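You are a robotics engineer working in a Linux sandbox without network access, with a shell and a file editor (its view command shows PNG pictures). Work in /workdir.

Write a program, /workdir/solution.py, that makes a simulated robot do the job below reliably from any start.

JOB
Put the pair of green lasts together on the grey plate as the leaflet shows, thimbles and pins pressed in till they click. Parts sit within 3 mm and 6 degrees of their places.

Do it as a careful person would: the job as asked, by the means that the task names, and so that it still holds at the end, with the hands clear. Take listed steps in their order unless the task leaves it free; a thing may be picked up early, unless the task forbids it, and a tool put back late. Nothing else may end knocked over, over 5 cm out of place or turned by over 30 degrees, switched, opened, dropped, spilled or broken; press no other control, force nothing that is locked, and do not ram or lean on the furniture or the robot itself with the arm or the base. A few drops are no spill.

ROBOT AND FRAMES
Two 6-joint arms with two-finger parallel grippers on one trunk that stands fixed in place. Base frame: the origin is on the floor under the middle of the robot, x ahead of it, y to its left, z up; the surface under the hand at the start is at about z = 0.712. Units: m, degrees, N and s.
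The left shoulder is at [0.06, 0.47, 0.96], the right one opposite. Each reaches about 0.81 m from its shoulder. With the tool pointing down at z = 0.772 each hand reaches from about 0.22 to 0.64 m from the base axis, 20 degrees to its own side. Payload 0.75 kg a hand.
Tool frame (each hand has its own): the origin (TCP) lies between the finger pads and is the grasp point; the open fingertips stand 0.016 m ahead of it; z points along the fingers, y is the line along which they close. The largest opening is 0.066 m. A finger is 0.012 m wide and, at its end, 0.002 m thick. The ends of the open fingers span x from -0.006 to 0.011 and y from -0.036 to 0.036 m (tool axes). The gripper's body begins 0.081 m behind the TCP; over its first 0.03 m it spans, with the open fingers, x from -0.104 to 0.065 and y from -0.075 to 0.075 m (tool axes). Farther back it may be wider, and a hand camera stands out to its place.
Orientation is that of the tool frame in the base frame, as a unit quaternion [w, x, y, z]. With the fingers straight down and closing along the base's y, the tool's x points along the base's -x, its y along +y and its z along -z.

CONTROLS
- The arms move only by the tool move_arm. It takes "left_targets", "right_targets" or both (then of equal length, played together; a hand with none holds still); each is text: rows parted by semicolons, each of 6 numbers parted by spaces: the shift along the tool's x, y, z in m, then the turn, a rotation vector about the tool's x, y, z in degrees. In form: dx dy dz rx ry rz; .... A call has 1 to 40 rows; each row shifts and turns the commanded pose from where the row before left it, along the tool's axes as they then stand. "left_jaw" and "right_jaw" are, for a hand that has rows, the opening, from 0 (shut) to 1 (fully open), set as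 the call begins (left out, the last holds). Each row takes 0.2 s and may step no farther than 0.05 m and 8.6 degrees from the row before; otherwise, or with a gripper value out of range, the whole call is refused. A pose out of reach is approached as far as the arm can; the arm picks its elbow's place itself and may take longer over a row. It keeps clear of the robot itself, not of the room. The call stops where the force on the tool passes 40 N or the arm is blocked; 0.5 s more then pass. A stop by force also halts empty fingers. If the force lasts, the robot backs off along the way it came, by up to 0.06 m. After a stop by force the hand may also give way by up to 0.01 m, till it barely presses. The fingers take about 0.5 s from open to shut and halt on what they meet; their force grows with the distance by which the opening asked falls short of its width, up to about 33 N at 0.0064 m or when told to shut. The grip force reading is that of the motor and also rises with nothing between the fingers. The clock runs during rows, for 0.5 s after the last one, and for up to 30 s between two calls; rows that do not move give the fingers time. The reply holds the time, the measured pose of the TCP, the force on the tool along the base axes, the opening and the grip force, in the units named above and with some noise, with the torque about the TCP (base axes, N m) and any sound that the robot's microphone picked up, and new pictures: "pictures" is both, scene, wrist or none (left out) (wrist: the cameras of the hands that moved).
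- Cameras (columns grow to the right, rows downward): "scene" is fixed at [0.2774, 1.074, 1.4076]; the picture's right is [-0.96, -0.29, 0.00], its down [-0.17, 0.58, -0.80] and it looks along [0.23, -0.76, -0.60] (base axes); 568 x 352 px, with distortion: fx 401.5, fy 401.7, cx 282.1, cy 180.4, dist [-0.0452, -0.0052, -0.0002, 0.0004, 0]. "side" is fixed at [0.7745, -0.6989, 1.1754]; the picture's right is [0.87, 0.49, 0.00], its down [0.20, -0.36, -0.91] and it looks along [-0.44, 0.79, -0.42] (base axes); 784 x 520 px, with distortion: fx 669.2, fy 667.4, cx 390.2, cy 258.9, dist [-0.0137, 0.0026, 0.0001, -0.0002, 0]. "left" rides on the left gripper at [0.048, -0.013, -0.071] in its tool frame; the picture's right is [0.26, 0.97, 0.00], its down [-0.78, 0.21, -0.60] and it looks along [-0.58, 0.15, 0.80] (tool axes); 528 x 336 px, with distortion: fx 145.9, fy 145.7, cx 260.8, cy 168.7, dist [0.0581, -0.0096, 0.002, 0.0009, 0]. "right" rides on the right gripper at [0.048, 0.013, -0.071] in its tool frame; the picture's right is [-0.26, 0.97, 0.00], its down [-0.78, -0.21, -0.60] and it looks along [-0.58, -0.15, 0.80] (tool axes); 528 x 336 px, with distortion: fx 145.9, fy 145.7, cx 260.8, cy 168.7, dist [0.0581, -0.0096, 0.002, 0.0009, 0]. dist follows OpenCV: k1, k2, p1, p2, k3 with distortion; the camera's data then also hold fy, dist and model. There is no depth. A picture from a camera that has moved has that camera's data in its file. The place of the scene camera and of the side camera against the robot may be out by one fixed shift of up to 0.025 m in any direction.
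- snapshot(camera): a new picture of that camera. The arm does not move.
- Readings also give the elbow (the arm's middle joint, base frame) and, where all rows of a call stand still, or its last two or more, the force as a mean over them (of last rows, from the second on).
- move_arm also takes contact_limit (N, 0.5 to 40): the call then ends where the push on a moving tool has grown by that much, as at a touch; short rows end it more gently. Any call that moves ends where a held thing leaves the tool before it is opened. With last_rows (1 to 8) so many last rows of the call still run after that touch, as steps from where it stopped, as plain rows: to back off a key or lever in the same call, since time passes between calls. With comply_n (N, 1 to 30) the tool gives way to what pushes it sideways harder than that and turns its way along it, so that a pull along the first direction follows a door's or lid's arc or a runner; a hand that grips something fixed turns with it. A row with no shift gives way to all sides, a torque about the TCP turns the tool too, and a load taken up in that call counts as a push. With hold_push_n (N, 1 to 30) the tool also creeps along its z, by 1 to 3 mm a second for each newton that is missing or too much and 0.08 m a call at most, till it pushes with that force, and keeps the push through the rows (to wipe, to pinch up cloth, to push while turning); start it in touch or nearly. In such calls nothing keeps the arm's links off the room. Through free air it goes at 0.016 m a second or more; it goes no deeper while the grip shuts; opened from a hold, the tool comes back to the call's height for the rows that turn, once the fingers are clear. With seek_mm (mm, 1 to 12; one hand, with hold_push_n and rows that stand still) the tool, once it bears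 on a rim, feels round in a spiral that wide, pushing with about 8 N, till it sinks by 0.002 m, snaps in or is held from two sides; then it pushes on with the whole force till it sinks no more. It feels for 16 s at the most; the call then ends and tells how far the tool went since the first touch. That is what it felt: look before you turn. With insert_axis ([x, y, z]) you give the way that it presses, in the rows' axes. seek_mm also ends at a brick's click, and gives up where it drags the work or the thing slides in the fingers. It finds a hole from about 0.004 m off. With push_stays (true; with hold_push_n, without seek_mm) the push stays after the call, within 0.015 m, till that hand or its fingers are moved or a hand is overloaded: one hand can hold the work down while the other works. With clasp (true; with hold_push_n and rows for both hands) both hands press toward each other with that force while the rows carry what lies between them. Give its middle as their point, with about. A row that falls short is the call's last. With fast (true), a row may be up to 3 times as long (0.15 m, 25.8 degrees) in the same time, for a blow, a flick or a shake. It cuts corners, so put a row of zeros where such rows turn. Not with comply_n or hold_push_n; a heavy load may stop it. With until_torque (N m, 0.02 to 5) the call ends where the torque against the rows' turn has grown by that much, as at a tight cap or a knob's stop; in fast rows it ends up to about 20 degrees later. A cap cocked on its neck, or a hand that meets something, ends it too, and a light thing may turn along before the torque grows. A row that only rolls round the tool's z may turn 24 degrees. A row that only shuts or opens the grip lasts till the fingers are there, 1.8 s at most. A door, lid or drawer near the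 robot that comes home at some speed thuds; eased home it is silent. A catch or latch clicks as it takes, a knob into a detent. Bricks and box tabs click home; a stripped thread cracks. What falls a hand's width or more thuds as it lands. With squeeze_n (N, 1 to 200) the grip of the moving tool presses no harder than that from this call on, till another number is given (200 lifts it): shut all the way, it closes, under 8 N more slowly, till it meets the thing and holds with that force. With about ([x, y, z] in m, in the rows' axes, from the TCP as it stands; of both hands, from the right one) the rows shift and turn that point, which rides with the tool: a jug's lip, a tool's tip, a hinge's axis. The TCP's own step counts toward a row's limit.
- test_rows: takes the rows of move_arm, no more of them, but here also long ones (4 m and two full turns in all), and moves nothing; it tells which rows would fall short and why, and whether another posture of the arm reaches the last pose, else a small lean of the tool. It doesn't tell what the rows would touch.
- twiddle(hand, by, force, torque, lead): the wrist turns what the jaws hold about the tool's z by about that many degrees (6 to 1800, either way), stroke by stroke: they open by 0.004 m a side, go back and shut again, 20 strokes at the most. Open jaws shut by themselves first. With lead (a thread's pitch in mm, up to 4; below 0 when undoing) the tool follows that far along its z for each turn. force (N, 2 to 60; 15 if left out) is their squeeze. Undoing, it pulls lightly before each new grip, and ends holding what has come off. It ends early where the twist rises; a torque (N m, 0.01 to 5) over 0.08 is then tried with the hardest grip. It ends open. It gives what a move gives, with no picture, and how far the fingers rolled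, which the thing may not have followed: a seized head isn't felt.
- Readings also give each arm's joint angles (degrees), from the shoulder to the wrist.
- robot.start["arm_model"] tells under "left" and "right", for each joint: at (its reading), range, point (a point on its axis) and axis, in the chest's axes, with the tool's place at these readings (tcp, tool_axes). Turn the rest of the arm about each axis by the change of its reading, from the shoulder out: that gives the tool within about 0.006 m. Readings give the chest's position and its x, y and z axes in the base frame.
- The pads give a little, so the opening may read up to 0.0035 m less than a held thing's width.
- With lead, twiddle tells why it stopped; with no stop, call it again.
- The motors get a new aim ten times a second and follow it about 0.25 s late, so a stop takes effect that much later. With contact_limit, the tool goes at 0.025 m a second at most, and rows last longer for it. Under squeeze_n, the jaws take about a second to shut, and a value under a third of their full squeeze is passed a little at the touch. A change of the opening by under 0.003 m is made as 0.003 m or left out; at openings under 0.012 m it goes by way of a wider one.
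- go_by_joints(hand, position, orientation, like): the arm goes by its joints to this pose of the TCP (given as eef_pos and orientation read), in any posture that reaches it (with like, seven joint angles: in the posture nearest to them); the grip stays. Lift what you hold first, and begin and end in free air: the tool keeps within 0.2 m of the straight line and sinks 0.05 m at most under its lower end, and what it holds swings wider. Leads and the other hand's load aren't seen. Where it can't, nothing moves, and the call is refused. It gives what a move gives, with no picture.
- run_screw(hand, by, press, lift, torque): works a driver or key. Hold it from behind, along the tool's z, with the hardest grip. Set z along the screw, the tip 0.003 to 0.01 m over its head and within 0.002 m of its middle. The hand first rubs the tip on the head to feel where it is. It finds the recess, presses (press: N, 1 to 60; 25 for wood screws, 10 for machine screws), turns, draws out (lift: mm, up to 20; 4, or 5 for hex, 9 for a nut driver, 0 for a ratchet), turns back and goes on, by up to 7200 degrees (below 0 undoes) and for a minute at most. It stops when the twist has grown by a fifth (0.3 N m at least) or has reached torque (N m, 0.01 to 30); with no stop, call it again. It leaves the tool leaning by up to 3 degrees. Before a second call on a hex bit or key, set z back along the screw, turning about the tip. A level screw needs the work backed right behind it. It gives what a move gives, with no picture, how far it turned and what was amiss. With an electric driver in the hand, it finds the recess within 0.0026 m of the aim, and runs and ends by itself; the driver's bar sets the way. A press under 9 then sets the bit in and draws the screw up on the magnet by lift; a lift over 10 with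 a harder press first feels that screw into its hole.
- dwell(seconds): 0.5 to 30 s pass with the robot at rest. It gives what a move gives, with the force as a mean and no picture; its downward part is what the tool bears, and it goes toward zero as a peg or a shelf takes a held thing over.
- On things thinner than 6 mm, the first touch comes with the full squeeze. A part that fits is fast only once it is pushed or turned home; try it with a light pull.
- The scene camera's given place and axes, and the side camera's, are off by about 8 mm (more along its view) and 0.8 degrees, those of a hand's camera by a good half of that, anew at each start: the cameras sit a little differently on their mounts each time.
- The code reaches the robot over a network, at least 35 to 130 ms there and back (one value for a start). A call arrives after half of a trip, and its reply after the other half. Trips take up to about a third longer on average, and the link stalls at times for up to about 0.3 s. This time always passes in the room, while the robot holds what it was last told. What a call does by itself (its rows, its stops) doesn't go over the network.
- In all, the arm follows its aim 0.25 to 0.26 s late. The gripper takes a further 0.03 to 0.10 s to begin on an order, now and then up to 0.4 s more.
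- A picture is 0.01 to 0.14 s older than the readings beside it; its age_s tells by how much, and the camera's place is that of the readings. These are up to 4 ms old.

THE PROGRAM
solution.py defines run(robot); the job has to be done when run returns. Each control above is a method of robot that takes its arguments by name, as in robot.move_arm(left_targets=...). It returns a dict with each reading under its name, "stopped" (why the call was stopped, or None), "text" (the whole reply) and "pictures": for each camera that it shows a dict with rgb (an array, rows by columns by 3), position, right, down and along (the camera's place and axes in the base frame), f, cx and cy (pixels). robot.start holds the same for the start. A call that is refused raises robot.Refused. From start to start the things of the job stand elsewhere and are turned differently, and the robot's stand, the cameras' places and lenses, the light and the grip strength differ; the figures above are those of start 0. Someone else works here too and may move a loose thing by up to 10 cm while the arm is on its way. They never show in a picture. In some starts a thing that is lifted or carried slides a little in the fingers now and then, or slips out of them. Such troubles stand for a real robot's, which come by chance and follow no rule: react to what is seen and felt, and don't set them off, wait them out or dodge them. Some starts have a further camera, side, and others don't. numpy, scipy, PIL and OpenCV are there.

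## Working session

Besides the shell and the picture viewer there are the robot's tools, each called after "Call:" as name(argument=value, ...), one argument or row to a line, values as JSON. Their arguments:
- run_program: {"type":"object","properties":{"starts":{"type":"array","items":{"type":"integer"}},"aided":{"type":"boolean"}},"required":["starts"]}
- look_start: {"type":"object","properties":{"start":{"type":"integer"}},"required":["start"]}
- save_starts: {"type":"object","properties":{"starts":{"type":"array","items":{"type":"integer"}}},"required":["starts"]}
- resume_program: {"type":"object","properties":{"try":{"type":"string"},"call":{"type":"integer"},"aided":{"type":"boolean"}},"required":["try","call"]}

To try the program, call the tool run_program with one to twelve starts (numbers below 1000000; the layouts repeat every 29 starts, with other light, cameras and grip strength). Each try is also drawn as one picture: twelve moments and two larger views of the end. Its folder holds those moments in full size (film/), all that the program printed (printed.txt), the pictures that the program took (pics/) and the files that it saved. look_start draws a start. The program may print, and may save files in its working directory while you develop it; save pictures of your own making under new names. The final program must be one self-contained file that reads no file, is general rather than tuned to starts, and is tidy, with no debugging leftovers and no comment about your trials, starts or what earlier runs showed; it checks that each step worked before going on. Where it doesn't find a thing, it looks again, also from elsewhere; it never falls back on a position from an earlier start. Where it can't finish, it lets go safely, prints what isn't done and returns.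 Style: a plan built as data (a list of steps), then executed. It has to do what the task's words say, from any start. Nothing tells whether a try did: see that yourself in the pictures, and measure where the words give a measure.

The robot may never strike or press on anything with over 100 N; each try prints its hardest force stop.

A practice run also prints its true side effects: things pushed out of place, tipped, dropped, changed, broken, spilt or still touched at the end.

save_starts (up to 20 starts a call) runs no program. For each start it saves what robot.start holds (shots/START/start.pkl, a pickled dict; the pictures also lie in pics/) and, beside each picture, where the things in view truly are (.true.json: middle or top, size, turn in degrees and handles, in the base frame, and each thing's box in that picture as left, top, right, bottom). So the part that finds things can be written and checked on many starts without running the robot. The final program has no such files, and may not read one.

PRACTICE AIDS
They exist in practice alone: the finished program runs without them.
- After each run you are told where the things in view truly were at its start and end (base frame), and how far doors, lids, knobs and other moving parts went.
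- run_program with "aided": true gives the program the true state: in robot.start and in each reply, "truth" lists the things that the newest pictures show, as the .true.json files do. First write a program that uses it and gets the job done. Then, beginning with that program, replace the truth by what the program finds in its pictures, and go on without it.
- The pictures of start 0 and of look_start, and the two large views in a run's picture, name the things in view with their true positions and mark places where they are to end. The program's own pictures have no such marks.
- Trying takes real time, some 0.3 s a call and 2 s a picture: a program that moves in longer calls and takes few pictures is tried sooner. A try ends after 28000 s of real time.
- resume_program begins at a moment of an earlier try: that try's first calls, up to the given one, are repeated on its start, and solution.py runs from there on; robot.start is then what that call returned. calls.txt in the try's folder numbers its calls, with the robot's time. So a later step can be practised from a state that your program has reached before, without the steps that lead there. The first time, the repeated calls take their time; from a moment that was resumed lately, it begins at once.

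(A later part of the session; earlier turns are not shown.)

```bash
cd /workdir && sed -n 1101,1640p solution.py
```

```text
    def height(self, points):
        return self.near[tuple(self.cells(points).T)]

    def gaps(self, points, heights):
        """How far each point is above one of the height maps."""
        return points[:, 2] - heights[tuple(self.cells(points).T)]

    def climb(self, points):
        """How far a set of points has to rise to travel safely."""
        return max(0.022 - self.gaps(points, self.far).min(), 0.015 - self.gaps(points, self.strays).min(), 0)


# ---------------------------------------------------------------- travelling and looking

def attitude(toward, lean, yaw):
    """A tool that points down, turned by `yaw`, with its fingers tipped by `lean` toward a heading."""
    return about("z", toward) @ about("y", -lean) @ about("z", yaw - toward) @ DOWN


def route(arm, tool, bulk, terrain):
    """Joint angles out from under the slab and straight up, across above everything, and likewise down to a pose."""
    end = joints_for(arm.side, tool, 0)
    require(end is not None, f"the {arm.side} arm cannot reach a pose")

    def column(angles):
        path = [angles]
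        for way, length in ((AHEAD, overhung), (UP, terrain.climb)):
            foot = chain(arm.side, path[-1])[0]
            if length(carry(foot, bulk)):
                path += line(arm.side, path[-1], shifted(foot, way * length(carry(foot, bulk))), 0.02)
        return path

    up, down = column(arm.angles), column(end)[::-1]
    span = np.abs(down[0] - up[-1])
    across = np.linspace(up[-1], down[0], int(span[:3].max() / 3 + span.max() / 12) + 3)
    lifts = np.zeros(len(across))
    for k, angles in enumerate(across[1:-1], 1):
        while lifts[k] < 25 and terrain.climb(carry(chain(arm.side, angles - [0, lifts[k], 0, 0, 0, 0])[0], bulk)) > 2 * MM:
            lifts[k] += 0.5
    across[1:-1, 1] -= np.maximum.reduce([lifts[:-2], lifts[1:-1], lifts[2:]])
    return up[1:], list(across[1:]), down[1:]


def vantage(arm, target, distance, rotation, terrain):
    """The pose in which a hand's camera sees a point beside the fingers, or None if the arm cannot take it."""
    eye = target - distance * rotation @ about("y", -4)[:, 2]
    tool = pose(eye - rotation @ arm.mount.value[:3, 3], rotation)
    if overhung(np.linspace(eye, target, 20), SLAB_BOTTOM) or joints_for(arm.side, tool, 6) is None:
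        return None
    return tool if terrain.gaps(carry(tool, arm.bulk()), terrain.wide).min() > 0.015 else None


class Bench:
    """Both arms and all the things."""

    def __init__(self, robot):
        self.belief = Belief()
        self.arms = {side: Arm(robot, side, self.belief) for side in SIGN}
        kinds = {"plate": PLATE, "rack": RACK, "tie": TIE, "rest": REST}
        for side in SIGN:
            kinds.update({f"{side} body": BODY[side], f"{side} block": BLOCK[side], f"{side} heel plate": HEEL,
                          f"{side} thimble": THIMBLE, f"{side} pin": PIN})
        self.things = {name: Thing(self.belief, name, kind) for name, kind in kinds.items()}
        self.plate, self.cleared, self.duds = self.things["plate"], np.zeros((0, 3)), []
        self.worker = self.arms["left"]

    def standing(self):
        return [thing for thing in self.things.values() if thing.known and not thing.holder]

    def nearest(self, point):
        return self.arms["left" if point[1] > 0 else "right"]

    def other(self, arm):
        return self.arms["right" if arm.side == "left" else "left"]

    def clear(self, thing):
        """Notes that the bench is free of clutter as far as a thing that was surely seen."""
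        self.cleared, thing.checked = np.r_[self.cleared, thing.points[::5]], True

    def terrain(self, without=None):
        """The terrain without one thing. What is held is carried low, as long as all the other things are known."""
        floor = min(without.points[:, 2].min(), TABLE) if without and without.known else TABLE
        low = self.worker.held and all(thing.known or thing.kind.radius < 0.03 for thing in self.things.values())
        return Terrain([thing for thing in self.standing() if thing is not without], self.cleared, floor, 0.018 if low else CLUTTER_HEIGHT)

    def drive(self, arm, tool, opening=None, descend=True):
        bulk = np.r_[arm.bulk(), arm.bulk(opening)]
        up, across, down = route(arm, tool, bulk, self.terrain())
        arm.parked, descend = False, descend or bool(overhung(carry(tool, bulk)))
        if opening is not None and len(up) > 1:
            arm.follow(up)
            up = []
        arm.follow(up + across + down * descend, opening)

    def park(self, arm):
        if not arm.parked:
            self.drive(arm, arm.home)
            arm.go_home()

    def travel(self, arm, tool, opening=None, descend=True):
        """Takes one arm to a pose, or to the travelling height if that is straight above it, with the other arm out of its way."""
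        self.park(self.other(arm))
        self.worker = arm
        self.drive(arm, tool, opening, descend)

    def assist(self, arm, target):
        """Brings the other hand's camera, if it can come, to see a point under this hand from the side."""
        helper, terrain, options = self.other(arm), self.terrain(), []
        if not helper.parked:
            return
        hand = KDTree(np.concatenate([carry(arm.tool, hand_points(arm.opening)) + UP * h for h in (-0.025, 0, 0.025)]))
        for distance, lean, aside, yaw in itertools.product((0.14, 0.17, 0.2, 0.23), (35, 45, 55, 65), range(-75, 76, 15),
                                                            (0, 60, -60, 120, -120, 180)):
            toward = heading(target - shoulder(helper.side)) + aside
            rotation = attitude(toward, lean, toward + yaw)
            merit = (0.6 + abs(rotation[:, 2] @ arm.tool[:3, 1])) * np.sin(lean * DEG) / (distance + 0.05) - abs(yaw) / 600
            options.append((merit, distance, rotation))
        for _, distance, rotation in sorted(options, key=lambda option: -option[0]):
            tool = vantage(helper, target, distance, rotation, terrain)
            if tool is None:
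                continue
            ray = np.linspace(target, carry(tool, helper.mount.value[:3, 3]), 16)[4:]
            if hand.query(ray)[0].min() < 0.015 or terrain.gaps(ray, terrain.near).min() < 5 * MM:
                continue
            path = sum(route(helper, tool, helper.bulk(WIDEST), terrain), [])[::-1]
            if all(hand.query(carry(chain(helper.side, angles)[0], helper.bulk(WIDEST)))[0].min() > 0.035 for angles in path):
                return self.drive(helper, tool, WIDEST)

    def viewpoint(self, arm, target, distance, yaw=None, lean=0, aside=0):
        """A pose, as near as can be to the one asked, from which a hand's camera sees a point."""
        toward, terrain = heading(target - shoulder(arm.side)), self.terrain()
        yaw = toward if yaw is None else yaw
        for further, more, spin in itertools.product((0, 0.025, 0.05, 0.08), (0, 8, 16, 24, 32, 40, 50, -10, -20),
                                                     (0, 30, -30, 60, -60, 180)):
            tool = vantage(arm, target, distance + further, attitude(toward + aside * (more < 20), lean + more, yaw + spin), terrain)
            if tool is not None:
                return tool
        return None

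    def aim_at(self, arm, target, distance, yaw=0, lean=0, aside=0):
        """Turns a camera on a point, and tells whether it could; the turn of the tool counts from the arm's direction."""
        tool = self.viewpoint(arm, target, distance, heading(target - shoulder(arm.side)) + yaw, lean, aside)
        if tool is not None:
            self.travel(arm, tool, WIDEST)
        return tool is not None

    def photograph(self, arm):
        view, other = arm.picture(), self.other(arm)
        if arm.opening > 0.06 and np.trace(arm.mount.doubt[:3, :3]) > (0.4 * MM) ** 2:
            self.sight_fingers(view, arm)
        mask_fingers(view, arm.tool, arm.opening)
        if not other.parked:
            fingers = fingers_mesh(other.opening)
            view.screens = [carry(other.tool, fingers.points)[fingers.triangles]]
        return view

    def look(self, arm, target=None, leeway=None):
        """Takes a picture and learns from every known thing in it; returns the view and the fit of the target."""
        view = self.photograph(arm)
        things = [thing for thing in self.things.values() if thing.known and thing.checked and thing.kind is not REST]
        for thing in things:
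            if thing is not self.plate and not thing.holder:
                thing.pose.loosen(loose_doubt(0.25, 0.25 * MM / thing.kind.radius / DEG))
        order = sorted(things, key=lambda thing: (thing.holder not in (None, arm), thing is not target, -thing.kind.radius))
        fits = {thing: self.sight(view, arm, thing, leeway=leeway if thing is target else None) for thing in order}
        return view, fits.get(target)

    def sight_fingers(self, view, arm):
        """Learns where the camera sits on the hand from where it sees the fingers."""
        tool = arm.tool
        rates = self.belief.rates([(arm.mount, -lever(tool[:3, 3] - view.camera[:3, 3]) @ np.kron(np.eye(2), tool[:3, :3]))])
        doubt = rates @ self.belief.doubt @ rates.T + spread(0.3, 0.3)
        fit = Fit(view, fingers_mesh(arm.opening), tool, doubt, blurs=(14, 12, 10, 8, 6, 5, 4, 3, 2, 1.4, 1, 0.7))
        if fit.quality > 0.6:
            self.belief.learn(rates, doubt, step_to(tool, fit.frame), fit.doubt)
            view.camera = arm.camera

    def around(self, view, thing):
        """A copy of a view that knows which other things may be seen before or behind a thing."""
        view = copy.copy(view)
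        for other in self.things.values():
            if other.known and other is not thing:
                rays = np.array([thing.middle, other.middle]) - view.camera[:3, 3]
                reach = np.arcsin(np.minimum([thing.kind.radius, other.kind.radius] / np.linalg.norm(rays, axis=1), 1))
                if angle(*rays) < reach.sum() / DEG:
                    triangles = [other.points[other.kind.mesh.triangles]]
                    view.screens, view.greenery = view.screens + triangles, view.greenery + triangles * (other.kind in GREEN)
        return view

    def sight(self, view, arm, thing, hints=(), leeway=None):
        """Fits one thing to a fresh view, and learns from it if the fit is sound.

        The further doubt `leeway` is granted only if the thing then fits clearly better. Otherwise a thing
        in the camera's own hand looks as it did before, and teaches nothing.
        """
        frame, ray = thing.frame, thing.middle - view.camera[:3, 3]
        place, distance = frame[:3, 3], np.linalg.norm(ray)
        if distance > 0.26 + thing.kind.radius * 1.5 or not view.shows(thing.points[::3]).any():
            return None
        terms = [(arm.mount, -lever(place - view.camera[:3, 3]) @ np.kron(np.eye(2), arm.tool[:3, :3]))]
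        terms += [(estimate, -effect) for estimate, effect in arm.effects(place)]
        if thing.holder:
            terms += [(thing.pose, np.kron(np.eye(2), thing.holder.tool[:3, :3]))] + thing.holder.effects(place)
        else:
            terms += [(thing.pose, np.eye(6))]
        rates = self.belief.rates(terms)
        blur = 0.002 * distance / thing.kind.radius
        doubt = rates @ self.belief.doubt @ rates.T + spread(1.2 * distance, blur / DEG)
        doubt[:3, :3] += np.outer(ray, ray) * blur ** 2
        fit = best_fit(self.around(view, thing), thing.kind.mesh, frame, doubt, hints)
        if leeway is not None:
            axes = rates[:, thing.pose.slot]
            moved = best_fit(self.around(view, thing), thing.kind.mesh, frame, doubt + axes @ leeway @ axes.T)
            if moved.sound and min(moved.worth - fit.worth, moved.quality - fit.quality) > (0.14 if thing.holder in (None, arm) else 0.07):
                thing.pose.loosen(leeway)
                return self.sight(view, arm, thing, [moved.frame])
        if fit.sound and (leeway is None or thing.holder is not arm):
            self.belief.learn(rates, doubt, step_to(frame, fit.frame), fit.doubt)
            view.camera = arm.camera
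        return fit


# ---------------------------------------------------------------- surveying the bench

OVERVIEWS = [(0.40, 0.02), (0.33, 0.05), (0.48, 0.05), (0.40, 0.2), (0.36, -0.12)]
# Views of the plate for calibration: distance, turn of the tool, lean, and the lean's direction.
CALIBRATION_VIEWS = [(0.24, 70, 15, 0), (0.2, 0, 32, 50), (0.2, -80, 32, -50), (0.18, -150, 15, 0), (0.17, 150, 35, 0)]
CLOSE_VIEWS, FURTHER_VIEWS = [(50, 25, 50), (-20, 5, 0)], [(-70, 35, -60), (140, 20, 0)]
# Marks for how well a thing fits the pictures.
SURE, LIKELY, DOUBTFUL, UNLIKELY = 0.66, 0.61, 0.55, 0.48
SWEEPS = {"left": (0.04, 0.115, 0.19, 0.265, 0.33), "right": (0.04, 0.115, 0.19, 0.265, 0.34, 0.41, 0.47)}


def find_plate(bench, arm):
    """Looks for the plate from high up, from one place after another."""
    plate, bordered = bench.plate, plate_mesh(border=True)
    for x, y in [plate.frame[:2, 3]] * plate.known + [(x, y * SIGN[arm.side]) for x, y in OVERVIEWS]:
        tool = bench.viewpoint(arm, np.array([x, y, TABLE]), 0.33, yaw=0)
        if tool is None:
            continue
        bench.travel(arm, tool, WIDEST)
        view = bench.photograph(arm)
        guesses = Chart([view], (0.2, -0.35), (0.7, 0.35), 4 * MM).candidates(bordered, PLATE.lies, 3)
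        fit = max((best_fit(view, bordered, guess @ at(yaw=yaw), spread([5, 5, 10], 3))
                   for _, guess in guesses for yaw in (0, 90, 180, 270)), key=lambda fit: fit.worth)
        if fit.weakest > 0.5 and fit.worth > 0.6:
            if not plate.known:
                plate.put(flat(*fit.frame[:2, 3], heading(fit.frame[:, 0])), loose_doubt(30, 8))
            fit = bench.sight(view, arm, plate, [fit.frame])
            if fit and fit.sound:
                plate.checked = True
                return
    raise Setback("the plate is not in sight")


def views_of(bench, arm, target, ways):
    """Pictures of a point, each taken at a distance, a turn of the tool, a lean, and a direction of that lean."""
    return [bench.look(arm)[0] for way in ways if bench.aim_at(arm, target, *way)]


def sweep(bench, arm, ahead=0.0):
    """Overlapping pictures of the bench, in a row from the plate outward on the arm's own side."""
    views, sign = [], SIGN[arm.side]
    for offset in SWEEPS[arm.side]:
        tool = bench.viewpoint(arm, bench.plate.frame[:3, 3] + [ahead, sign * offset, 0], 0.22, -90 * sign)
        if tool is not None:
            bench.travel(arm, tool, WIDEST)
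            views.append(bench.look(arm)[0])
    return views


def tinge(view, kind, frame):
    """How far the picture is too colourful where a thing would be, if that is a grey one."""
    points = carry(frame, kind.middle + 0.6 * (kind.mesh.points - kind.middle))
    colours = view.sample(view.rgb, view.pixels(points)[None])[0]
    return kind.grey * max(np.median(np.ptp(colours, axis=1) / (colours.max(1) + 25)) - 0.13, 0)


def plain_mark(view, kind, fit):
    return fit.quality - tinge(view, kind, fit.frame)


def strict_mark(view, kind, fit):
    """For close views of things of no telling colour: each corner has to show, on edges that run its way."""
    corners = (carry(inverse(fit.frame), fit.line.points) > kind.middle) @ [1, 2, 4]
    shown = (np.bincount(corners, fit.trust, 8) + 0.4) / (np.bincount(corners, minlength=8) + 2)
    crossing = (unit(view.sample(view.slope(0, 1), fit.line.pixels[None])[0]) * fit.line.across).sum(1)
    return 0.8 * shown.mean() + 0.76 * (crossing ** 2).mean() - 0.4 * tinge(view, kind, fit.frame) - 0.35


def appraise(views, kind, guess, doubt=loose_doubt(3, 10), judge=plain_mark):
    """How well a thing at about a guessed pose fits the nearest views, and its better pose."""
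    middle, marks, jitter, later = carry(guess, kind.middle), [], spread(0.8, 0.3), doubt / 5
    views = [view for view in views if view.shows(carry(guess, kind.mesh.points)).mean() > 0.7]
    for view in sorted(views, key=lambda view: np.linalg.norm(view.camera[:3, 3] - middle))[:5 if kind.grey else 3]:
        fit = best_fit(view, kind.mesh, guess, doubt + jitter)
        if fit.count:
            marks.append(judge(view, kind, fit) - 0.003 * fit.surprise)
        if fit.sound:
            guess = nudged(guess, doubt @ np.linalg.solve(doubt + jitter, step_to(guess, fit.frame)))
            doubt = later
    return (sum(marks) + 0.12) / (len(marks) + 0.3), guess


def likeliest(views, kind, guesses, doubt=loose_doubt(3, 10), judge=plain_mark):
    """The best mark and pose of a thing near any of some scored guesses, whichever way round."""
    found = [(mark + 0.7 * score, frame) for score, guess in guesses
             for mark, frame in (appraise(views, kind, lookalike, doubt, judge) for lookalike in kind.lookalikes(guess))]
    return max(found + [(0, None)], key=lambda pair: pair[0])


def scan(bench, views, thing, rest, low, high, apart=22 * MM):
    """Scored guesses at where a thing rests within a stretch of the bench, and the views without its neighbours."""
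    kind, small = thing.kind, thing.kind.radius < 0.035
    foot, terrain = TABLE + carry(rest, kind.mesh.points)[:, 2].min(), bench.terrain(without=thing)
    neighbours = [other.points for other in bench.standing() if other is not thing and other.points[:, 2].min() > foot - 8 * MM]
    views = [view.without(neighbours) for view in views]
    guesses = Chart(views, low, high, 1.5 * MM if small else 3 * MM).candidates(kind.mesh, rest, 100, apart)
    guesses = [(score, guess) for score, guess in guesses if abs(terrain.height(carry(guess, kind.middle)) - foot) < 5 * MM]
    return views, guesses[:4 if kind in GREEN else 30 + 4 * len(bench.duds)]


def identify(bench, views, thing, rests, low, high):
    """Puts a thing where it most likely rests within a stretch of the bench, or leaves it unknown."""
    thing.known, thing.checked, found = False, False, []
    for rest in rests:
        masked, guesses = scan(bench, views, thing, rest, low, high)
        fresh = [pair for pair in guesses if all(np.linalg.norm(pair[1][:3, 3] - dud) > 0.015 for dud, _ in bench.duds)]
        found.append(likeliest(masked, thing.kind, fresh, thing.leeway))
    mark, frame = max(found, key=lambda pair: pair[0])
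    if mark > DOUBTFUL:
        thing.put(frame, loose_doubt(2, 4))


def find_pin(bench, views, pin):
    """Puts a pin in whichever hole of the rack shows one that is not spoken for."""
    rack, pin.known = bench.things["rack"], False
    holes = [rack.frame @ at(x) @ PIN.stands for x in RACK_HOLES] * rack.known
    others = [thing.frame[:3, 3] for thing in bench.standing() if thing.kind is PIN]
    found = [appraise(views, PIN, hole) for hole in holes if all(np.linalg.norm(hole[:3, 3] - o) > 0.015 for o in others)]
    mark, frame = max(found + [(0.5, None)], key=lambda pair: pair[0])
    if frame is not None:
        pin.put(frame, spread([1.5, 1.5, 0.3], 1.5))


def seek(bench, views, thing, low, high):
    """Searches a stretch of the bench for a thing, and for what it stands on."""
    if thing.kind is PIN:
        find_pin(bench, views, thing)
        if thing.known or not thing.fallen:
            return
    if thing.kind is TIE:
        bench.things["rest"].known = False
        identify(bench, views, thing, [TIE.stands], low, high)
        if thing.known:
            bench.things["rest"].put(thing.frame @ inverse(TIE.stands), loose_doubt(1, 1))
    else:
        identify(bench, views, thing, thing.rests, low, high)


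def stretch(bench, side=None):
    """The corners of the part of the bench where the parts lie, or of one side of it."""
    x, y = bench.plate.frame[:2, 3]
    return (x - 0.17, y - 0.53 * (side != "left")), (x + 0.17, y + 0.36 * (side != "right"))


def survey(bench, plate, attempt):
    """Calibrates both arms on the plate and finds the parts; the tall ones must be known before any is moved."""
    views = []
    for arm in bench.arms.values():
        arm.go_home()
    for arm in bench.arms.values():
        find_plate(bench, arm)
        views_of(bench, arm, plate.middle, CALIBRATION_VIEWS)
        views += sweep(bench, arm)
    plate.pose.observe(plate.frame, spread(0.02, 0.01))
    bench.clear(plate)
    parts = sorted((thing for thing in bench.things.values() if thing.kind not in (PLATE, REST)),
                   key=lambda thing: (thing.kind.grey, -thing.kind.radius))
    for thing in parts:
        seek(bench, views, thing, *stretch(bench, thing.name.split()[0] if thing.kind in GREEN else None))
        if thing.known and not thing.kind.grey:
            bench.clear(thing)
    for thing in parts:
        if not thing.checked and thing.kind is not RACK and attempt < 2 - thing.kind.grey:
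            locate(bench, thing, attempt)
    for kind in (HEEL, THIMBLE, PIN):
        left, right = (thing for thing in bench.things.values() if thing.kind is kind)
        if left.known and right.known and left.middle[1] < right.middle[1]:
            left.pose, right.pose = right.pose, left.pose
            left.checked, right.checked = right.checked, left.checked
    return True


def inspect(bench, thing):
    """Looks at a resting thing closely from two sides, or four if in doubt. Returns its mark and its pose."""
    thing.pose.value = thing.kind.levelled(thing.frame)
    kind, middle, doubt, thing.checked, views = thing.kind, thing.middle, thing.leeway, False, []
    judge = strict_mark if kind.grey and middle[2] < TABLE + 0.03 else plain_mark
    for ways in (CLOSE_VIEWS, FURTHER_VIEWS):
        views += views_of(bench, bench.nearest(middle), middle, [(0.11 + kind.radius, *way) for way in ways])
        screened, guesses = [bench.around(view, thing) for view in views], [thing.frame]
        mark, frame = likeliest(screened, kind, [(0, thing.frame)], doubt, judge)
        if mark < SURE:
            corners = middle[:2] + np.array([[-1], [1]]) * (0.03 + kind.radius)
            for rest in thing.fallen and thing.rests or [centred(thing.frame)]:
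                guesses += [guess for _, guess in scan(bench, views, thing, rest, *corners, 7 * MM)[1][:6]]
            mark, frame = likeliest(screened, kind, [(0, guess) for guess in guesses], doubt, judge)
        if not UNLIKELY < mark < SURE:
            break
    twins = [other for other in bench.standing() if other.kind is kind and other.seated and other is not thing]
    if mark and any(np.linalg.norm((frame - twin.frame)[:3, 3]) < 0.01 for twin in twins):
        mark = 0
    return mark - 0.04 * thing.fallen, frame


def inspections(bench, thing):
    """Inspects the places where a thing may be: where it was, around there, and then all over the bench."""
    was, bench.duds = thing.middle if thing.known else None, [dud for dud in bench.duds if dud[1] < UNLIKELY]
    if thing.known:
        yield inspect(bench, thing)
    for nearby in (True, False)[was is None:]:
        corners = stretch(bench)
        if nearby:
            arm, spot = bench.nearest(was), np.r_[was[:2], TABLE]
            views = sum((views_of(bench, arm, spot + [0, dy, 0], [(0.2, 90 * np.sign(dy))]) for dy in (-0.07, 0, 0.07)), [])
            corners = np.clip(np.clip(was[:2], *corners) + [[-0.14], [0.14]], *corners)
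        else:
            views = sum((sweep(bench, arm, ahead) for arm in bench.arms.values() for ahead in (-0.06, 0.06)), [])
        if thing.kind is PIN:
            seek(bench, views, bench.things["rack"], *corners)
        for _ in range(2 if nearby else 5):
            seek(bench, views, thing, *corners)
            if not thing.known:
                break
            place, sighting = thing.frame[:3, 3], inspect(bench, thing)
            bench.duds.append((place, sighting[0]))
            yield sighting


def locate(bench, thing, attempt):
    """Makes sure where a loose thing is. A doubtful sighting counts only if there is no better one anywhere."""
    best = (DOUBTFUL - 0.006 * attempt, None)
    for sighting in inspections(bench, thing):
        best = max(best, sighting, key=lambda pair: pair[0])
        if best[0] > LIKELY:
            break
    mark, frame = best
    thing.known = thing.checked = frame is not None
    require(thing.known, f"the {thing.name} is not in sight")
    thing.put(frame, loose_doubt(2, 3) + spread([0, 0, 1], [2, 2, 0]) * thing.fallen)
    bench.duds = []
    if mark > LIKELY:
        bench.clear(thing)


# ---------------------------------------------------------------- seats and grasps

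class Seat:
    """Where a part belongs, and how it goes in; all heights count from its final place, in mm.

    It first meets its seat with the point `tip` at the height `entry`, is pushed in with up to `force`, and is
    let go at the height `release`. Till it is near its entry it keeps `aside` of its place. It counts as fitted
    within `limits` at its point `datum`: sideways and upward in mm, tilted and turned in degrees.
    A part that is let go at a `tilt` falls flat by itself.
    """

    def __init__(self, bases, local, limits=None, tip=(0, 0, 0), entry=0.0, release=0.0, force=5.0, aside=(0, 0, 0), datum=(0, 0, 0),
                 tilt=np.eye(4)):
        self.bases, self.local, self.limits, self.force, self.tilt = bases, local @ tilt, limits, force, tilt
        self.entry, self.release = entry * MM, release * MM
        self.tip, self.aside, self.datum = np.array([tip, aside, datum]) * MM

    def frame(self, bench):
        frames = [bench.things[name].frame for name in self.bases] or [np.eye(4)]
        if len(frames) == 2:
            left, right = (frame[:3, 3] for frame in frames)
            frames = [pose((left + right) / 2, about("z", heading(left - right)))]
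        return frames[0] @ self.local

    def error(self, bench, thing, point=np.zeros(3)):
        """The step from a point of a thing to the nearest of the poses in which it sits."""
        return step_to(thing.frame @ pose(point), thing.kind.aligned(self.frame(bench), thing.frame) @ pose(point))


SEATS = {"tie": Seat(["left thimble", "right thimble"], at(z=16), (3, 3, 3, 5), (0, 0, -22), entry=22, force=10)}
for hand, sense in SIGN.items():
    SEATS.update({
        f"{hand} heel plate": Seat(["plate"], at(-50.4, 43.3 * sense, POCKET_FLOOR), (4, 4, 12, 10), entry=2.7),
        f"{hand} body": Seat(["plate"], at(0, 42 * sense, PLATE_TOP), (2.6, 2.5, 2.4, 4), (-25, 0, 0), entry=11, force=10),
        f"{hand} thimble": Seat([f"{hand} body"], at(BORE[0], BORE[1] * sense, CROWN - 13), (3.5, 27, 12, 180), (0, 0, -16),
                                entry=29, release=20.5),
        f"{hand} block": Seat([f"{hand} body"], at(0.2, 0, STEP), (2.8, 3, 8, 7), (DOWEL[0], DOWEL[1] * sense, 0),
                              entry=8.5, force=6, aside=(4, 0, 0), datum=(PIN_HOLE[0], PIN_HOLE[1] * sense, CROWN - STEP)),
        f"{hand} pin": Seat([f"{hand} block"], at(PIN_HOLE[0], PIN_HOLE[1] * sense, CROWN - STEP), (3.5, 38, 12, 180), (0, 0, -44),
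                            entry=44, release=27, force=4.5)})
FLUSH = (2.2, 0.45, 3.6, 4.5)


class Grasp:
    """A way to hold a part: where the fingertips are on it, how wide it is there, and how the tool stands, in mm and degrees.

    With a positive pitch the camera rises. The part may turn by `play` out of the plane of the jaws.
    For a `low` grasp the fingertips go down till they touch what the part stands on.
    """

    def __init__(self, point, width, yaw, pitch, roll=0, cost=0.0, play=0.7, depth=0.0, spare=14, low=False, squeeze=200):
        rotation = about("z", yaw) @ DOWN @ about("y", pitch) @ about("x", roll)
        self.pad = FINGERTIP - UP * depth * MM
        self.tool = pose(np.array(point) * MM - rotation @ self.pad, rotation)
        self.width, self.cost, self.play, self.low, self.squeeze = width * MM, cost, play, low, squeeze
        self.opening = min(self.width + spare * MM, WIDEST)
        self.hand = hand_points(self.opening)


def grasps(point, width, pitches, rolls=(0,), yaws=(0, 180), **more):
    """Grasps from both ends at all the leans given, the upright ones preferred."""
    return [Grasp(point, width, yaw, pitch, roll, abs(pitch) / 25 + abs(roll) / 6, **more)
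            for yaw in yaws for pitch in pitches for roll in rolls]


def slanting_grasps(point, width):
    """Grasps of a lying round part; the cheap ones still serve when it stands."""
    costs = {55: 0, 62: 0.4, 47: 0.4, 70: 1.2, -55: 1.5, -65: 2} | dict.fromkeys((80, 90, 105, 120, 135, -80, -100, -120), 3)
    return [Grasp(point, width, 0, pitch, cost=cost + (depth < 2) * 1.5, depth=depth, spare=11)
            for depth in (2.2, 0.8) for pitch, cost in costs.items()]


def corner(yaw, pitch):
    """Where a leaning fingertip is lowest, in mm from its middle."""
    edge = (about("z", yaw) @ DOWN @ about("y", pitch))[:, 0]
    return -4.85 * np.sign(edge[2]) * edge * np.r_[[min(abs(pitch) / 25, 1)] * 2, 1]


def block_grasps(sense):
    """A block is slippery and narrows upward, so the lower corners of the fingertips take it gently at its very foot."""
    return [Grasp([-16, 1.2 * sense, 0.8 + abs(roll) / 2] - corner(yaw, pitch), 45, yaw, pitch, roll, abs(pitch) / 20 + abs(roll) / 2,
                  play=4, spare=12, low=True, squeeze=13)
            for yaw, pitch, roll in itertools.product((0, 180), range(-40, 41, 5), (0, 3, -3))]
```

```bash
cd /workdir && sed -n 1641,2178p solution.py
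```

```text
def crown_grasps(sense):
    """Grasps by which a body can be lifted out of a tight place, or set up again if it lies on its side."""
    return [Grasp((-43.5, 1.3 * sense, 52), 42, yaw, pitch, cost=7 + abs(pitch) / 50, play=4, depth=5, spare=16, squeeze=20)
            for yaw, pitch in itertools.product((90, 270), (0, 20, -20, 42, -42, 50, -50, 60, -60, -68, -75))]


def edge_grasps():
    """Grasps of a heel plate by its edges, from either end, by which it can be turned over."""
    return [Grasp((x, 0, -0.8), 40.6, 90 + 90 * end * np.sign(pitch), pitch, cost=12 / spare, play=4, spare=spare)
            for (end, x), pitch, spare in itertools.product(((1, 11), (-1, 0)), (96, 102, 107, -100, -106, -112, -118), (12, 7))]


def block_hooks(sense):
    """The corner of the shut fingertips in a block's pin hole, by which it can be drawn out of a tight place."""
    return [Grasp([PIN_HOLE[0], PIN_HOLE[1] * sense, CROWN - STEP - 1.5] - corner(yaw, pitch), 0, yaw, pitch, cost=40 / spare, spare=spare, low=True)
            for yaw, pitch, spare in itertools.product(range(0, 360, 15), (28, -28, 40, -40), (55, 25))]


LEANS = (0, 10, -10, 20, -20, 30, -30)
GRASPS = {
    HEEL: grasps((-0.15, 0, 5.2), 25.1, LEANS, play=4)
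    + [Grasp((-0.15, y, 5.2 + abs(pitch) / 25), 4.6, yaw, pitch, cost=0.8 + abs(pitch) / 25, play=8)
       for y in (-10.2, 10.2) for yaw in range(0, 360, 45) for pitch in (0, 15, -15, 30, -30, -42)] + edge_grasps(),
    THIMBLE: slanting_grasps((0, 0, 0), 11.3)
    + [Grasp((0, 0, 0), 32, 0, 0, roll, cost=2, play=4, depth=2.5, spare=12) for roll in (94.7, -94.7, 85.3, -85.3)],
    PIN: [Grasp((0, 0, 7), 12.3, 0, pitch, cost=abs(pitch + 20) / 25 + (pitch > 0) - 2, depth=3.5)
          for pitch in (0, -10, -20, -30, -40, -48, -55, 20, 35, 50)] + slanting_grasps((0, 0, 6), 12.3),
    TIE: grasps((0, 0, 7), 15.5, LEANS + (40, -40), (0, 6, -6), depth=3.5)}
for hand, sense in SIGN.items():
    GRASPS[BODY[hand]] = grasps((-10, 1.5 * sense, 15), 52, LEANS, (0, 6, -6, 12, -12), play=3, depth=2) + crown_grasps(sense)
    GRASPS[BLOCK[hand]] = block_grasps(sense)
# Ways to get a part to where one of its grasps can be used.
MAKESHIFTS = {BLOCK[hand]: block_hooks(sense) for hand, sense in SIGN.items()}
MAKESHIFTS[HEEL] = [Grasp((7, 0, 1.1), 40.6, yaw, pitch, cost=12 / spare, play=4, depth=2.5, spare=spare)
                    for yaw, pitch, spare in itertools.product((0, 180), range(120, 241, 10), (12, 6))]
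PRESSES = {kind: [Grasp((0, 0, top), 0, 0, pitch, cost=abs(pitch) / 10, spare=opening) for pitch in LEANS]
           for kind, top, opening in ((THIMBLE, 16, 7), (PIN, 15, 0))}
TUCKS = [grasps((0, 0, PLATE_TOP - POCKET_FLOOR + 0.5), 25, LEANS, yaws=(90, 270), spare=19),
         grasps((9.5, 0, PLATE_TOP - POCKET_FLOOR + 0.5), 33, LEANS, spare=19)]
BLOCKED = 100


def strain(side, tool, hand, terrain, rise):
    """How awkward a pose is for an arm: endless if it is out of reach, and over BLOCKED if the hand would touch something."""
    joints = joints_for(side, tool, 4)
    if joints is None or joints_for(side, shifted(tool, UP * rise), 0) is None:
        return np.inf
    points, tips = carry(tool, hand), hand[:, 2] > -0.005
    if overhung(points, SLAB_BOTTOM - 0.035, 5 * MM):
        return np.inf
    if overhung(points):
        points, tips = np.r_[points, points + AHEAD * overhung(points) + UP * 0.015], np.r_[tips, tips]
    clashes = (terrain.gaps(points[tips], terrain.near) < 0.5 * MM).sum() + (terrain.gaps(points[~tips], terrain.close) < 1.5 * MM).sum()
    if clashes:
        return BLOCKED + clashes
    crowding = np.interp(terrain.gaps(points[~tips], terrain.wide).min(), [-0.04, -0.005, 0.012], [5, 1.5, 0])
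    limits = np.array([(50 - joints[2]) / 12, (34 - joints[4]) / 12, (abs(joints[5]) - 150) / 20])
    return crowding + np.maximum(limits, 0).sum() + abs(joints[5]) / 600 + abs(joints[2] - 90) / 120


def stance(side, kind, frame, held, hand, terrain, rise=0.05):
    """The least strain in holding a thing at a pose, and the tool's pose that gives it."""
    tools = [frame @ spin @ held for spin in kind.spins]
    return min(((strain(side, tool, hand, terrain, rise), tool) for tool in tools), key=lambda pair: pair[0])


def ways(kind, frame, terrain, choices, rise=0.05):
    """The strain of each choice of arm and grasp that can hold a thing at a pose."""
    strains = {(side, grasp): stance(side, kind, frame, grasp.tool, grasp.hand, terrain, rise)[0] for side, grasp in choices}
    return {choice: value for choice, value in strains.items() if value < BLOCKED}


def cheapest(starts, ends):
    both = [(starts[choice] + ends[choice] + choice[1].cost, choice) for choice in starts if choice in ends]
    return min(both, key=lambda pair: pair[0], default=(np.inf, None))


def free_spots(bench, kind, rest, terrain, near):
    """Poses at which a thing can be set down between the other things, as far forward as any of them has lain; the nearest first."""
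    outside = terrain.outside(np.r_[bench.cleared, np.minimum(bench.cleared, [bench.cleared[:, 0].min(), 9, 9])])
    places = itertools.product(*(np.arange(low, high, 0.025) for low, high in zip(*stretch(bench))))
    for place, yaw in itertools.product(sorted(places, key=lambda place: np.linalg.norm(place - near)), range(0, 360, 30)):
        frame = flat(*place, yaw, TABLE - carry(rest, kind.mesh.points)[:, 2].min()) @ rest
        cells = tuple(terrain.cells(carry(frame, kind.mesh.points[::2])).T)
        if outside[cells].max() == 0 and terrain.wide[cells].max() < TABLE + MM:
            yield frame


def slides(thing, terrain):
    """Poses to which a thing can be drawn straight over the bench."""
    for length, toward in itertools.product((0.035, 0.06, 0.085), range(0, 360, 30)):
        path = [shifted(thing.frame, about("z", toward) @ AHEAD * part) for part in np.linspace(0, length, 6)]
        clashes = [(terrain.gaps(carry(frame, thing.kind.mesh.points), terrain.close) < -3 * MM).sum() for frame in path]
        if max(clashes) == clashes[0] and clashes[-1] == 0:
            yield path[-1]


def by_way_of(kind, terrain, starts, spots, tilt, ends, best):
    """The cost, choice and seat of a move to a spot from which a thing can be taken anew, if that beats the best so far."""
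    for count, spot in enumerate(spots if starts else []):
        there, first = cheapest(starts, ways(kind, spot @ tilt, terrain, starts))
        onward = cheapest(ways(kind, spot, terrain, ends), ends)[0] if first else np.inf
        if 2 + there / 2 + onward < best[0]:
            best = 2 + there / 2 + onward, first, Seat([], spot, tilt=tilt)
        if best[0] < 3.5 + count / 60:
            break
    return best


def choose(bench, thing, seat):
    """The arm, grasp and seat for a thing's next move: its own seat, or a spot on the way."""
    kind, terrain, goal = thing.kind, bench.terrain(without=thing), seat.frame(bench)
    choices, halfway = list(itertools.product(SIGN, GRASPS[kind])), (thing.frame[:2, 3] + 2 * goal[:2, 3]) / 3 - [0.05, 0]
    starts = ways(kind, thing.frame, terrain, choices)
    ends = ways(kind, shifted(goal, UP * seat.release), terrain, choices, seat.entry - seat.release + 0.02)
    best = *cheapest(starts, ends), seat
    if best[0] > 4 and kind.lies is not None:
        spots = free_spots(bench, kind, kind.lies, terrain, halfway)
        best = by_way_of(kind, terrain, starts, spots, kind.righting(thing.frame), ends, best)
    if best[1] is None:
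        starts = ways(kind, thing.frame, terrain, itertools.product(SIGN, MAKESHIFTS.get(kind, [])))
        spots = free_spots(bench, kind, centred(thing.frame), terrain, halfway) if kind is HEEL else slides(thing, terrain)
        best = by_way_of(kind, terrain, starts, spots, np.eye(4), {choice: ends.get(choice, 4) for choice in choices}, best)
    require(best[1], f"there is no way to move the {thing.name}")
    _, (side, grasp), seat = best
    return bench.arms[side], grasp, seat


def choose_touch(bench, thing, frame, touches):
    """The arm, the way and the tool's pose for touching a thing at a pose."""
    terrain = bench.terrain(without=thing)
    strains = ways(thing.kind, frame, terrain, itertools.product(SIGN, touches), 0.04)
    require(strains, f"no hand can get at the {thing.name}")
    side, touch = min(strains, key=lambda choice: strains[choice] + 2 * choice[1].cost)
    return bench.arms[side], touch, stance(side, thing.kind, frame, touch.tool, touch.hand, terrain, 0.04)[1]


# ---------------------------------------------------------------- picking and placing

# Where a part is tried, in mm from where its seat is seen, till it goes in.
TRIALS = [(0, 0), (0, 0), (0, 0), (1.2, 0), (-1.2, 0), (0, 1.2), (0, -1.2)]
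HOVER = 4 * MM


def sees(bench, arm, thing, leeway=None, worth=0.0):
    fit = bench.look(arm, thing, leeway)[1]
    return fit is not None and fit.sound and fit.worth > worth


def about_pads(arm, mm, degrees):
    """The doubt of a held thing that may slide and turn about the place where the fingers touch it."""
    carried = lever(arm.held.pose.value[:3, 3] - arm.grasp.pad)
    return carried @ spread(mm, degrees) @ carried.T


def grips(arm):
    return max(arm.grasp.width - 7 * MM, 1.2 * MM) < arm.opening < arm.grasp.width + 4 * MM


def watch(bench, arm):
    """Makes sure that the held thing is still in the fingers, and learns how it may have slid."""
    play = arm.grasp.play + 1
    for eye in (eye for eye in (arm, bench.other(arm)) if not eye.parked):
        for scale in (1, 2.5):
            if sees(bench, eye, arm.held, about_pads(arm, [3 * scale, 0.5, 3 * scale], [play, 8 * scale, play])):
                break
        require(grips(arm), f"the {arm.held.name} has left the fingers")


def confirm(bench, arm, thing):
    """Makes sure that a thing lies under the fingers, and the way round it was thought to."""
    view, fit = bench.look(arm, thing, loose_doubt(3, 6))
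    if fit is None or fit.worth < 0.6:
        mark, frame = likeliest([bench.around(view, thing)], thing.kind, [(0, thing.frame)])
        if mark > 0.58 and np.linalg.norm(step_to(thing.frame, frame)[3:]) > 1:
            thing.put(frame, loose_doubt(2, 3))
            thing.measured, fit = True, None
    require(fit is not None and fit.sound, f"the {thing.name} does not lie as it seemed to")


def reach(bench, arm, thing, grasp):
    """Brings the fingers to where they are to hold a thing."""
    kind, held, terrain = thing.kind, inverse(grasp.tool), bench.terrain(without=thing)
    planned = stance(arm.side, kind, thing.frame, grasp.tool, grasp.hand, terrain)[1]

    def goal(height):
        return shifted(kind.aligned(thing.frame, planned @ held) @ grasp.tool, UP * height)

    bench.travel(arm, goal(0.03), grasp.opening, descend=False)
    for height in (0.03, 5 * MM):
        require(sees(bench, arm, thing, loose_doubt(3, 6)), f"the {thing.name} is not where it was")
        arm.approach(goal(height), grasp.pad)
    confirm(bench, arm, thing)
    if not grasp.width:
        arm.grip(0)
    if grasp.low and (not grasp.width or terrain.gaps(carry(goal(0), grasp.hand), terrain.near).min() < 5 * MM):
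        arm.settle(goal(3.5 * MM), grasp.pad, 0.9 * MM, 1.5 * MM, 4)
        arm.glide(goal(-4 * MM), grasp.pad, LIGHT_TOUCH)
    else:
        arm.settle(goal(0), grasp.pad, 0.9 * MM, 0.8 * MM, 6)


def take(bench, arm, thing, grasp):
    """Closes the fingers on a thing."""
    reach(bench, arm, thing, grasp)
    arm.grasp, thing.origin = grasp, thing.frame
    if grasp.low:
        arm.ease()
    arm.grip(min(grasp.width + 3 * MM, grasp.opening))
    arm.grip(0, grasp.squeeze)
    require(grips(arm), f"the fingers have missed the {thing.name}")
    thing.pose.loosen(spread([1.5, 1.5, 0.3], [1, 1, 4]))
    thing.attach(arm)
    thing.pose.observe(thing.kind.aligned(inverse(grasp.tool), thing.pose.value),
                       about_pads(arm, [20, 35 * grasp.width + 0.1, 20], [grasp.play, 30, grasp.play]))


def pick(bench, arm, thing, grasp):
    """Takes a thing and lifts it clear."""
    stood = thing.stands
    take(bench, arm, thing, grasp)
    sees(bench, arm, thing)
    if stood:
        require(arm.glide(shifted(arm.tool, UP * 0.02), grasp.pad, 28, 0.03, 4 * MM) < 5 * MM, f"the {thing.name} is stuck")
    arm.rise(0.02)
    watch(bench, arm)


class Delivery:
    """The way of a held thing into a seat."""

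    def __init__(self, bench, arm, seat):
        self.bench, self.arm, self.seat, self.thing = bench, arm, seat, arm.held
        self.depth, self.aside = seat.entry - seat.release, seat.aside
        frame, terrain = shifted(seat.frame(bench), UP * seat.release), bench.terrain()
        for held in (inverse(self.thing.pose.value), arm.grasp.tool):
            value, self.planned = stance(arm.side, self.thing.kind, frame, held, arm.grasp.hand, terrain, self.depth + 0.02)
            if value < BLOCKED:
                break

    @property
    def tip(self):
        return carry(self.thing.pose.value, self.seat.tip)

    def goal(self, height):
        frame = self.thing.kind.aligned(self.seat.frame(self.bench) @ pose(self.aside), self.planned @ self.thing.pose.value)
        return shifted(frame @ inverse(self.thing.pose.value), UP * height)

    def miss(self, height):
        return self.arm.miss(self.goal(height), self.tip)

    def askew(self):
        """Whether the thing has turned so far in the fingers that the hand has to come anew."""
        return np.linalg.norm(self.miss(0)[3:]) > 7 * DEG

    def come_near(self):
        self.bench.travel(self.arm, self.goal(self.seat.entry + 0.012), descend=False)
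        for height in (0.012, HOVER + 2 * MM):
            watch(self.bench, self.arm)
            if self.askew():
                return
            self.arm.approach(self.goal(self.seat.entry + height), self.tip)

    def line_up(self, aside):
        """Hovers over the seat till the pictures agree; tells whether it came to that."""
        self.aside, height = aside, self.seat.entry + HOVER
        for _ in range(4):
            watch(self.bench, self.arm)
            if self.askew():
                return False
            off = np.hypot(*self.miss(height)[:2])
            self.arm.settle(self.goal(height), self.tip, 0.7 * MM, 2 * MM, 6)
            if off < 2 * MM:
                break
        return True

    def lower(self):
        """Lowers the thing and tells whether it went in; if not, it is lifted off again."""
        self.arm.glide(self.goal(self.seat.release - 0.5 * MM), self.tip, self.seat.force, self.depth - 2 * MM)
        if self.seat.release:
            watch(self.bench, self.arm)
        miss = self.miss(self.seat.release)
        if not self.depth or -miss[2] < max(2.8 * MM, self.depth - 5.7 * MM) and np.hypot(*miss[:2]) < 4 * MM:
            return True
        self.arm.rise(max(miss[2] + self.depth + HOVER, HOVER))
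        return False


def place(bench, arm, seat):
    """Brings the held thing into a seat and lets it go. The other hand's camera helps with pins and after a miss."""
    thing, way = arm.held, None
    for count, trial in enumerate(TRIALS):
        if way is None or way.askew():
            way = Delivery(bench, arm, seat)
            way.come_near()
            if way.askew():
                continue
        if count or thing.stands and thing.kind is PIN:
            bench.assist(arm, carry(thing.frame, seat.tip) + UP * 5 * MM)
        if way.line_up(np.r_[trial + thing.nudge, 0] * MM) and way.lower():
            thing.detach()
            thing.pose.value = thing.frame @ inverse(seat.tilt)
            arm.grip(min(arm.grasp.width + 8 * MM, arm.grasp.opening))
            return arm.rise(0.03)
    raise Setback(f"the {thing.name} does not go in")


def check_around(bench, thing, spot, attempt):
    """Looks up the other loose parts that may have strayed to a spot where a thing is to be set down."""
    for other in bench.standing():
        loose = other is not thing and other.name in SEATS and not other.seated and not other.stands
        if loose and np.linalg.norm(other.middle - spot[:3, 3]) < STRAY + other.kind.radius + thing.kind.radius:
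            locate(bench, other, attempt)


def drag(bench, arm, thing, hook, spot):
    """Draws a thing over the bench to a spot."""
    reach(bench, arm, thing, hook)
    with contextlib.suppress(Setback):
        arm.follow(line(arm.side, arm.angles, spot @ inverse(thing.frame) @ arm.tool, 0.008), push=arm.pressing(-3.5 * MM))
        arm.rise(5 * MM)
    thing.put(spot, loose_doubt(10, 20))
    thing.checked = False
    arm.grip(hook.opening)
    arm.rise(0.02)


def measure(bench, thing, ways):
    """Looks at a thing that was just let go over its seat, from where the hand is and then in the given ways."""
    arm, fall = bench.worker, min(SEATS[thing.name].error(bench, thing)[2], 0)
    thing.pose.loosen(spread([1, 1, 1 - fall / MM / 2], MM / thing.kind.radius / DEG))
    thing.pose.value = shifted(thing.frame, UP * fall * 0.7)
    for base in (bench.things[name] for name in SEATS[thing.name].bases):
        base.pose.loosen(loose_doubt(0.8, 1.2) * (base.kind in BODY.values()))
    seen = [sees(bench, eye, thing, spread(3, 6)) for eye in (bench.other(arm), arm) if not eye.parked]
    for way in ways if any(seen) else CLOSE_VIEWS:
        if bench.aim_at(arm, thing.middle, 0.1 + thing.kind.radius, *way):
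            seen.append(sees(bench, arm, thing, spread(3, 6), 0.56))
    require(any(seen[-2:]), f"the {thing.name} is not seen in its place")


def sits(bench, thing, limits, allowance=1.0):
    """Whether a thing is on its seat within limits: sideways and upward in mm, tilted and turned in degrees."""
    seat = SEATS[thing.name]
    error = seat.error(bench, thing, seat.datum)
    off = np.hypot(*error[:2]) / MM, -error[2] / MM, np.hypot(*error[3:5]) / DEG, abs(error[5]) / DEG
    return bool((np.array(off) < np.array(limits) * allowance).all())


def trust_seat(bench, thing):
    """Takes in that a thing stands level on its seat."""
    thing.pose.loosen(spread([0, 0, 0.5], [0.5, 0.5, 0]))
    thing.pose.observe(nudged(thing.frame, SEATS[thing.name].error(bench, thing)), spread([3, 3, 0.1], [0.1, 0.1, 3]))


# ---------------------------------------------------------------- after a setback

def put_back(bench, arm):
    """Returns a thing that is still in the fingers to where it was taken from."""
    thing = arm.held
    if thing and grips(arm):
        racked = thing.kind.stands is not None and thing.origin[2, 2] > 0.9
        arm.rise(0.015)
        place(bench, arm, Seat([], thing.origin, tip=SEATS[thing.name].tip / MM, entry=18 * racked))


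def open_hand(bench, arm):
    """Opens the fingers. What they held is reckoned to have dropped on its seat, on its old place, or between."""
    thing = arm.held
    if thing:
        thing.detach()
        below = shifted(thing.origin, (thing.frame - thing.origin)[:3, 3] * [1, 1, 0])
        near = [frame for frame in (thing.origin, SEATS[thing.name].frame(bench)) if np.hypot(*(frame - below)[:2, 3]) < 0.025]
        thing.put((near + [below])[0], loose_doubt(10, 20))
        thing.checked, thing.fallen = False, True
    if not arm.parked:
        arm.grip(np.clip(arm.opening + 8 * MM, 0.02, WIDEST))


def recover(bench):
    """Empties the working hand and takes both arms to their resting poses."""
    arm = bench.worker
    for remedy, subject in [(put_back, arm), (open_hand, arm)] + [(Bench.park, bench.other(arm)), (Bench.park, arm)] * 2:
        try:
            remedy(bench, subject)
        except MISHAPS as setback:
            print(f"While recovering: {setback}")


# ---------------------------------------------------------------- the steps of the job

def fit(bench, thing, attempt):
    """Moves a part to its seat, or to a spot from which it can be taken there. Tells whether it now sits."""
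    seat, askew, thing.measured = SEATS[thing.name], thing.measured, False
    if not askew:
        locate(bench, thing, attempt)
    if askew or not sits(bench, thing, seat.limits, 1.5):
        arm, grasp, target = choose(bench, thing, seat)
        if target is not seat:
            check_around(bench, thing, target.local, attempt)
            arm, grasp, target = choose(bench, thing, seat)
        if grasp.width:
            pick(bench, arm, thing, grasp)
            place(bench, arm, target)
        else:
            drag(bench, arm, thing, grasp, target.local)
        if target is not seat:
            return False
    final, thing.fallen = thing.kind not in (HEEL, *PRESSES), True
    measure(bench, thing, CLOSE_VIEWS * final)
    thing.seated = sits(bench, thing, seat.limits, 1.3 if attempt > 2 else 1)
    thing.measured = not thing.seated
    if thing.seated and final:
        trust_seat(bench, thing)
    return thing.seated


def tuck(bench, thing, attempt):
    """Draws the fingertips over the rim of a heel plate's pocket, both ways. Tells whether it is felt and seen to lie flush.

    If it stays on the rim, it is set in anew, a little toward its lower side.
    """
    if not thing.seated and not fit(bench, thing, attempt):
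        return False
    seat, caught = SEATS[thing.name], False

    def goal(height):
        return shifted(seat.frame(bench) @ touch.tool, UP * height)

    for touches in TUCKS:
        try:
            arm, touch, _ = choose_touch(bench, thing, seat.frame(bench), touches)
        except Setback:
            continue
        bench.travel(arm, goal(0.02), touch.opening)
        thing.pose.loosen(spread(1, 3))
        bench.look(arm)
        arm.approach(goal(5 * MM), FINGERTIP)
        arm.settle(goal(4 * MM), FINGERTIP, MM, 1.5 * MM, 4)
        arm.glide(goal(-4 * MM), FINGERTIP, LIGHT_TOUCH)
        with contextlib.suppress(Setback):
            arm.grip(touch.width, squeeze=8)
        caught = arm.opening > touch.width + 2.3 * MM
        if caught:
            arm.grip(arm.opening + 4 * MM)
        arm.rise(0.02)
    thing.seated = False
    measure(bench, thing, CLOSE_VIEWS)
    flush = (attempt > 2 or not caught) and sits(bench, thing, FLUSH, 1 + attempt // 2 * 0.23)
    thing.seated = flush or attempt % 2 == 0 and sits(bench, thing, seat.limits)
    thing.measured = not thing.seated
    thing.nudge = 0.7 * unit((inverse(seat.frame(bench)) @ thing.frame)[:2, 2])
    if flush:
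        trust_seat(bench, thing)
    return flush


def press(bench, thing, attempt):
    """Pushes a thimble or a pin home with the fingertips. Tells whether it has clicked."""
    seat = SEATS[thing.name]
    if not thing.seated and not fit(bench, thing, attempt):
        return False
    arm, touch, tool = choose_touch(bench, thing, seat.frame(bench), PRESSES[thing.kind])

    def goal(height):
        top = shifted(thing.frame, UP * seat.error(bench, thing)[2]) @ touch.tool
        return pose(carry(top, FINGERTIP) - tool[:3, :3] @ FINGERTIP + UP * height, tool[:3, :3])

    def proud():
        return max(-seat.error(bench, thing)[2], 0)

    bench.travel(arm, goal(proud() + 0.015), touch.opening)
    seen = sees(bench, arm, thing, spread([2, 2, 6], 4))
    arm.approach(goal(proud() + 4 * MM), FINGERTIP)
    thing.seated = sees(bench, arm, thing) or seen
    require(thing.seated, f"the {thing.name} is not in its hole")
    arm.settle(goal(proud() + 3 * MM), FINGERTIP, 0.7 * MM, 1.5 * MM, 5)
    snaps = arm.snaps
    with contextlib.suppress(Setback):
        arm.glide(goal(-6 * MM), FINGERTIP, 30, 0.06, 3 * MM)
    left = -arm.miss(goal(0), FINGERTIP)[2]
    thing.pose.loosen(spread([0.5, 0.5, 1], 1))
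    thing.pose.value = shifted(thing.frame, UP * (np.clip(left, 0, proud()) - proud()))
    arm.rise(0.025)
    if arm.snaps > snaps:
        trust_seat(bench, thing)
        return True
    measure(bench, thing, CLOSE_VIEWS)
    return attempt > 1 and sits(bench, thing, (2.5, 1.2, 5, 180))


# ---------------------------------------------------------------- the job

PLAN = [
    (survey, "plate"),
    (fit, "left heel plate"), (tuck, "left heel plate"), (fit, "right heel plate"), (tuck, "right heel plate"),
    (fit, "left body"), (fit, "right body"),
    (fit, "left thimble"), (press, "left thimble"), (fit, "right thimble"), (press, "right thimble"),
    (fit, "left block"), (fit, "right block"),
    (fit, "left pin"), (press, "left pin"), (fit, "right pin"), (press, "right pin"),
    (fit, "tie")]
ATTEMPTS, PATIENCE = 14, 5


def carry_out(bench, action, name):
    """Repeats a step till it is done, recovering from setbacks unless the same one keeps coming; tells whether it was."""
    complaints = []
    for attempt in range(ATTEMPTS):
        try:
            if action(bench, bench.things[name], attempt):
                return True
        except MISHAPS as setback:
            print(f"To {action.__name__} the {name}: {setback}")
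            recover(bench)
            complaints.append(str(setback))
            if complaints.count(complaints[-1]) == PATIENCE:
                break
    return False


def work(bench, steps):
    """Carries out steps in their order, and returns those that are left undone."""
    for count, step in enumerate(steps):
        if not carry_out(bench, *step):
            return steps[count:]
    return []


def run(robot):
    bench = Bench(robot)
    undone = work(bench, PLAN)
    recover(bench)
    for action, name in undone:
        print(f"Not done: {action.__name__} the {name}")
    if not undone:
        print("Both lasts are put together and tied.")
```

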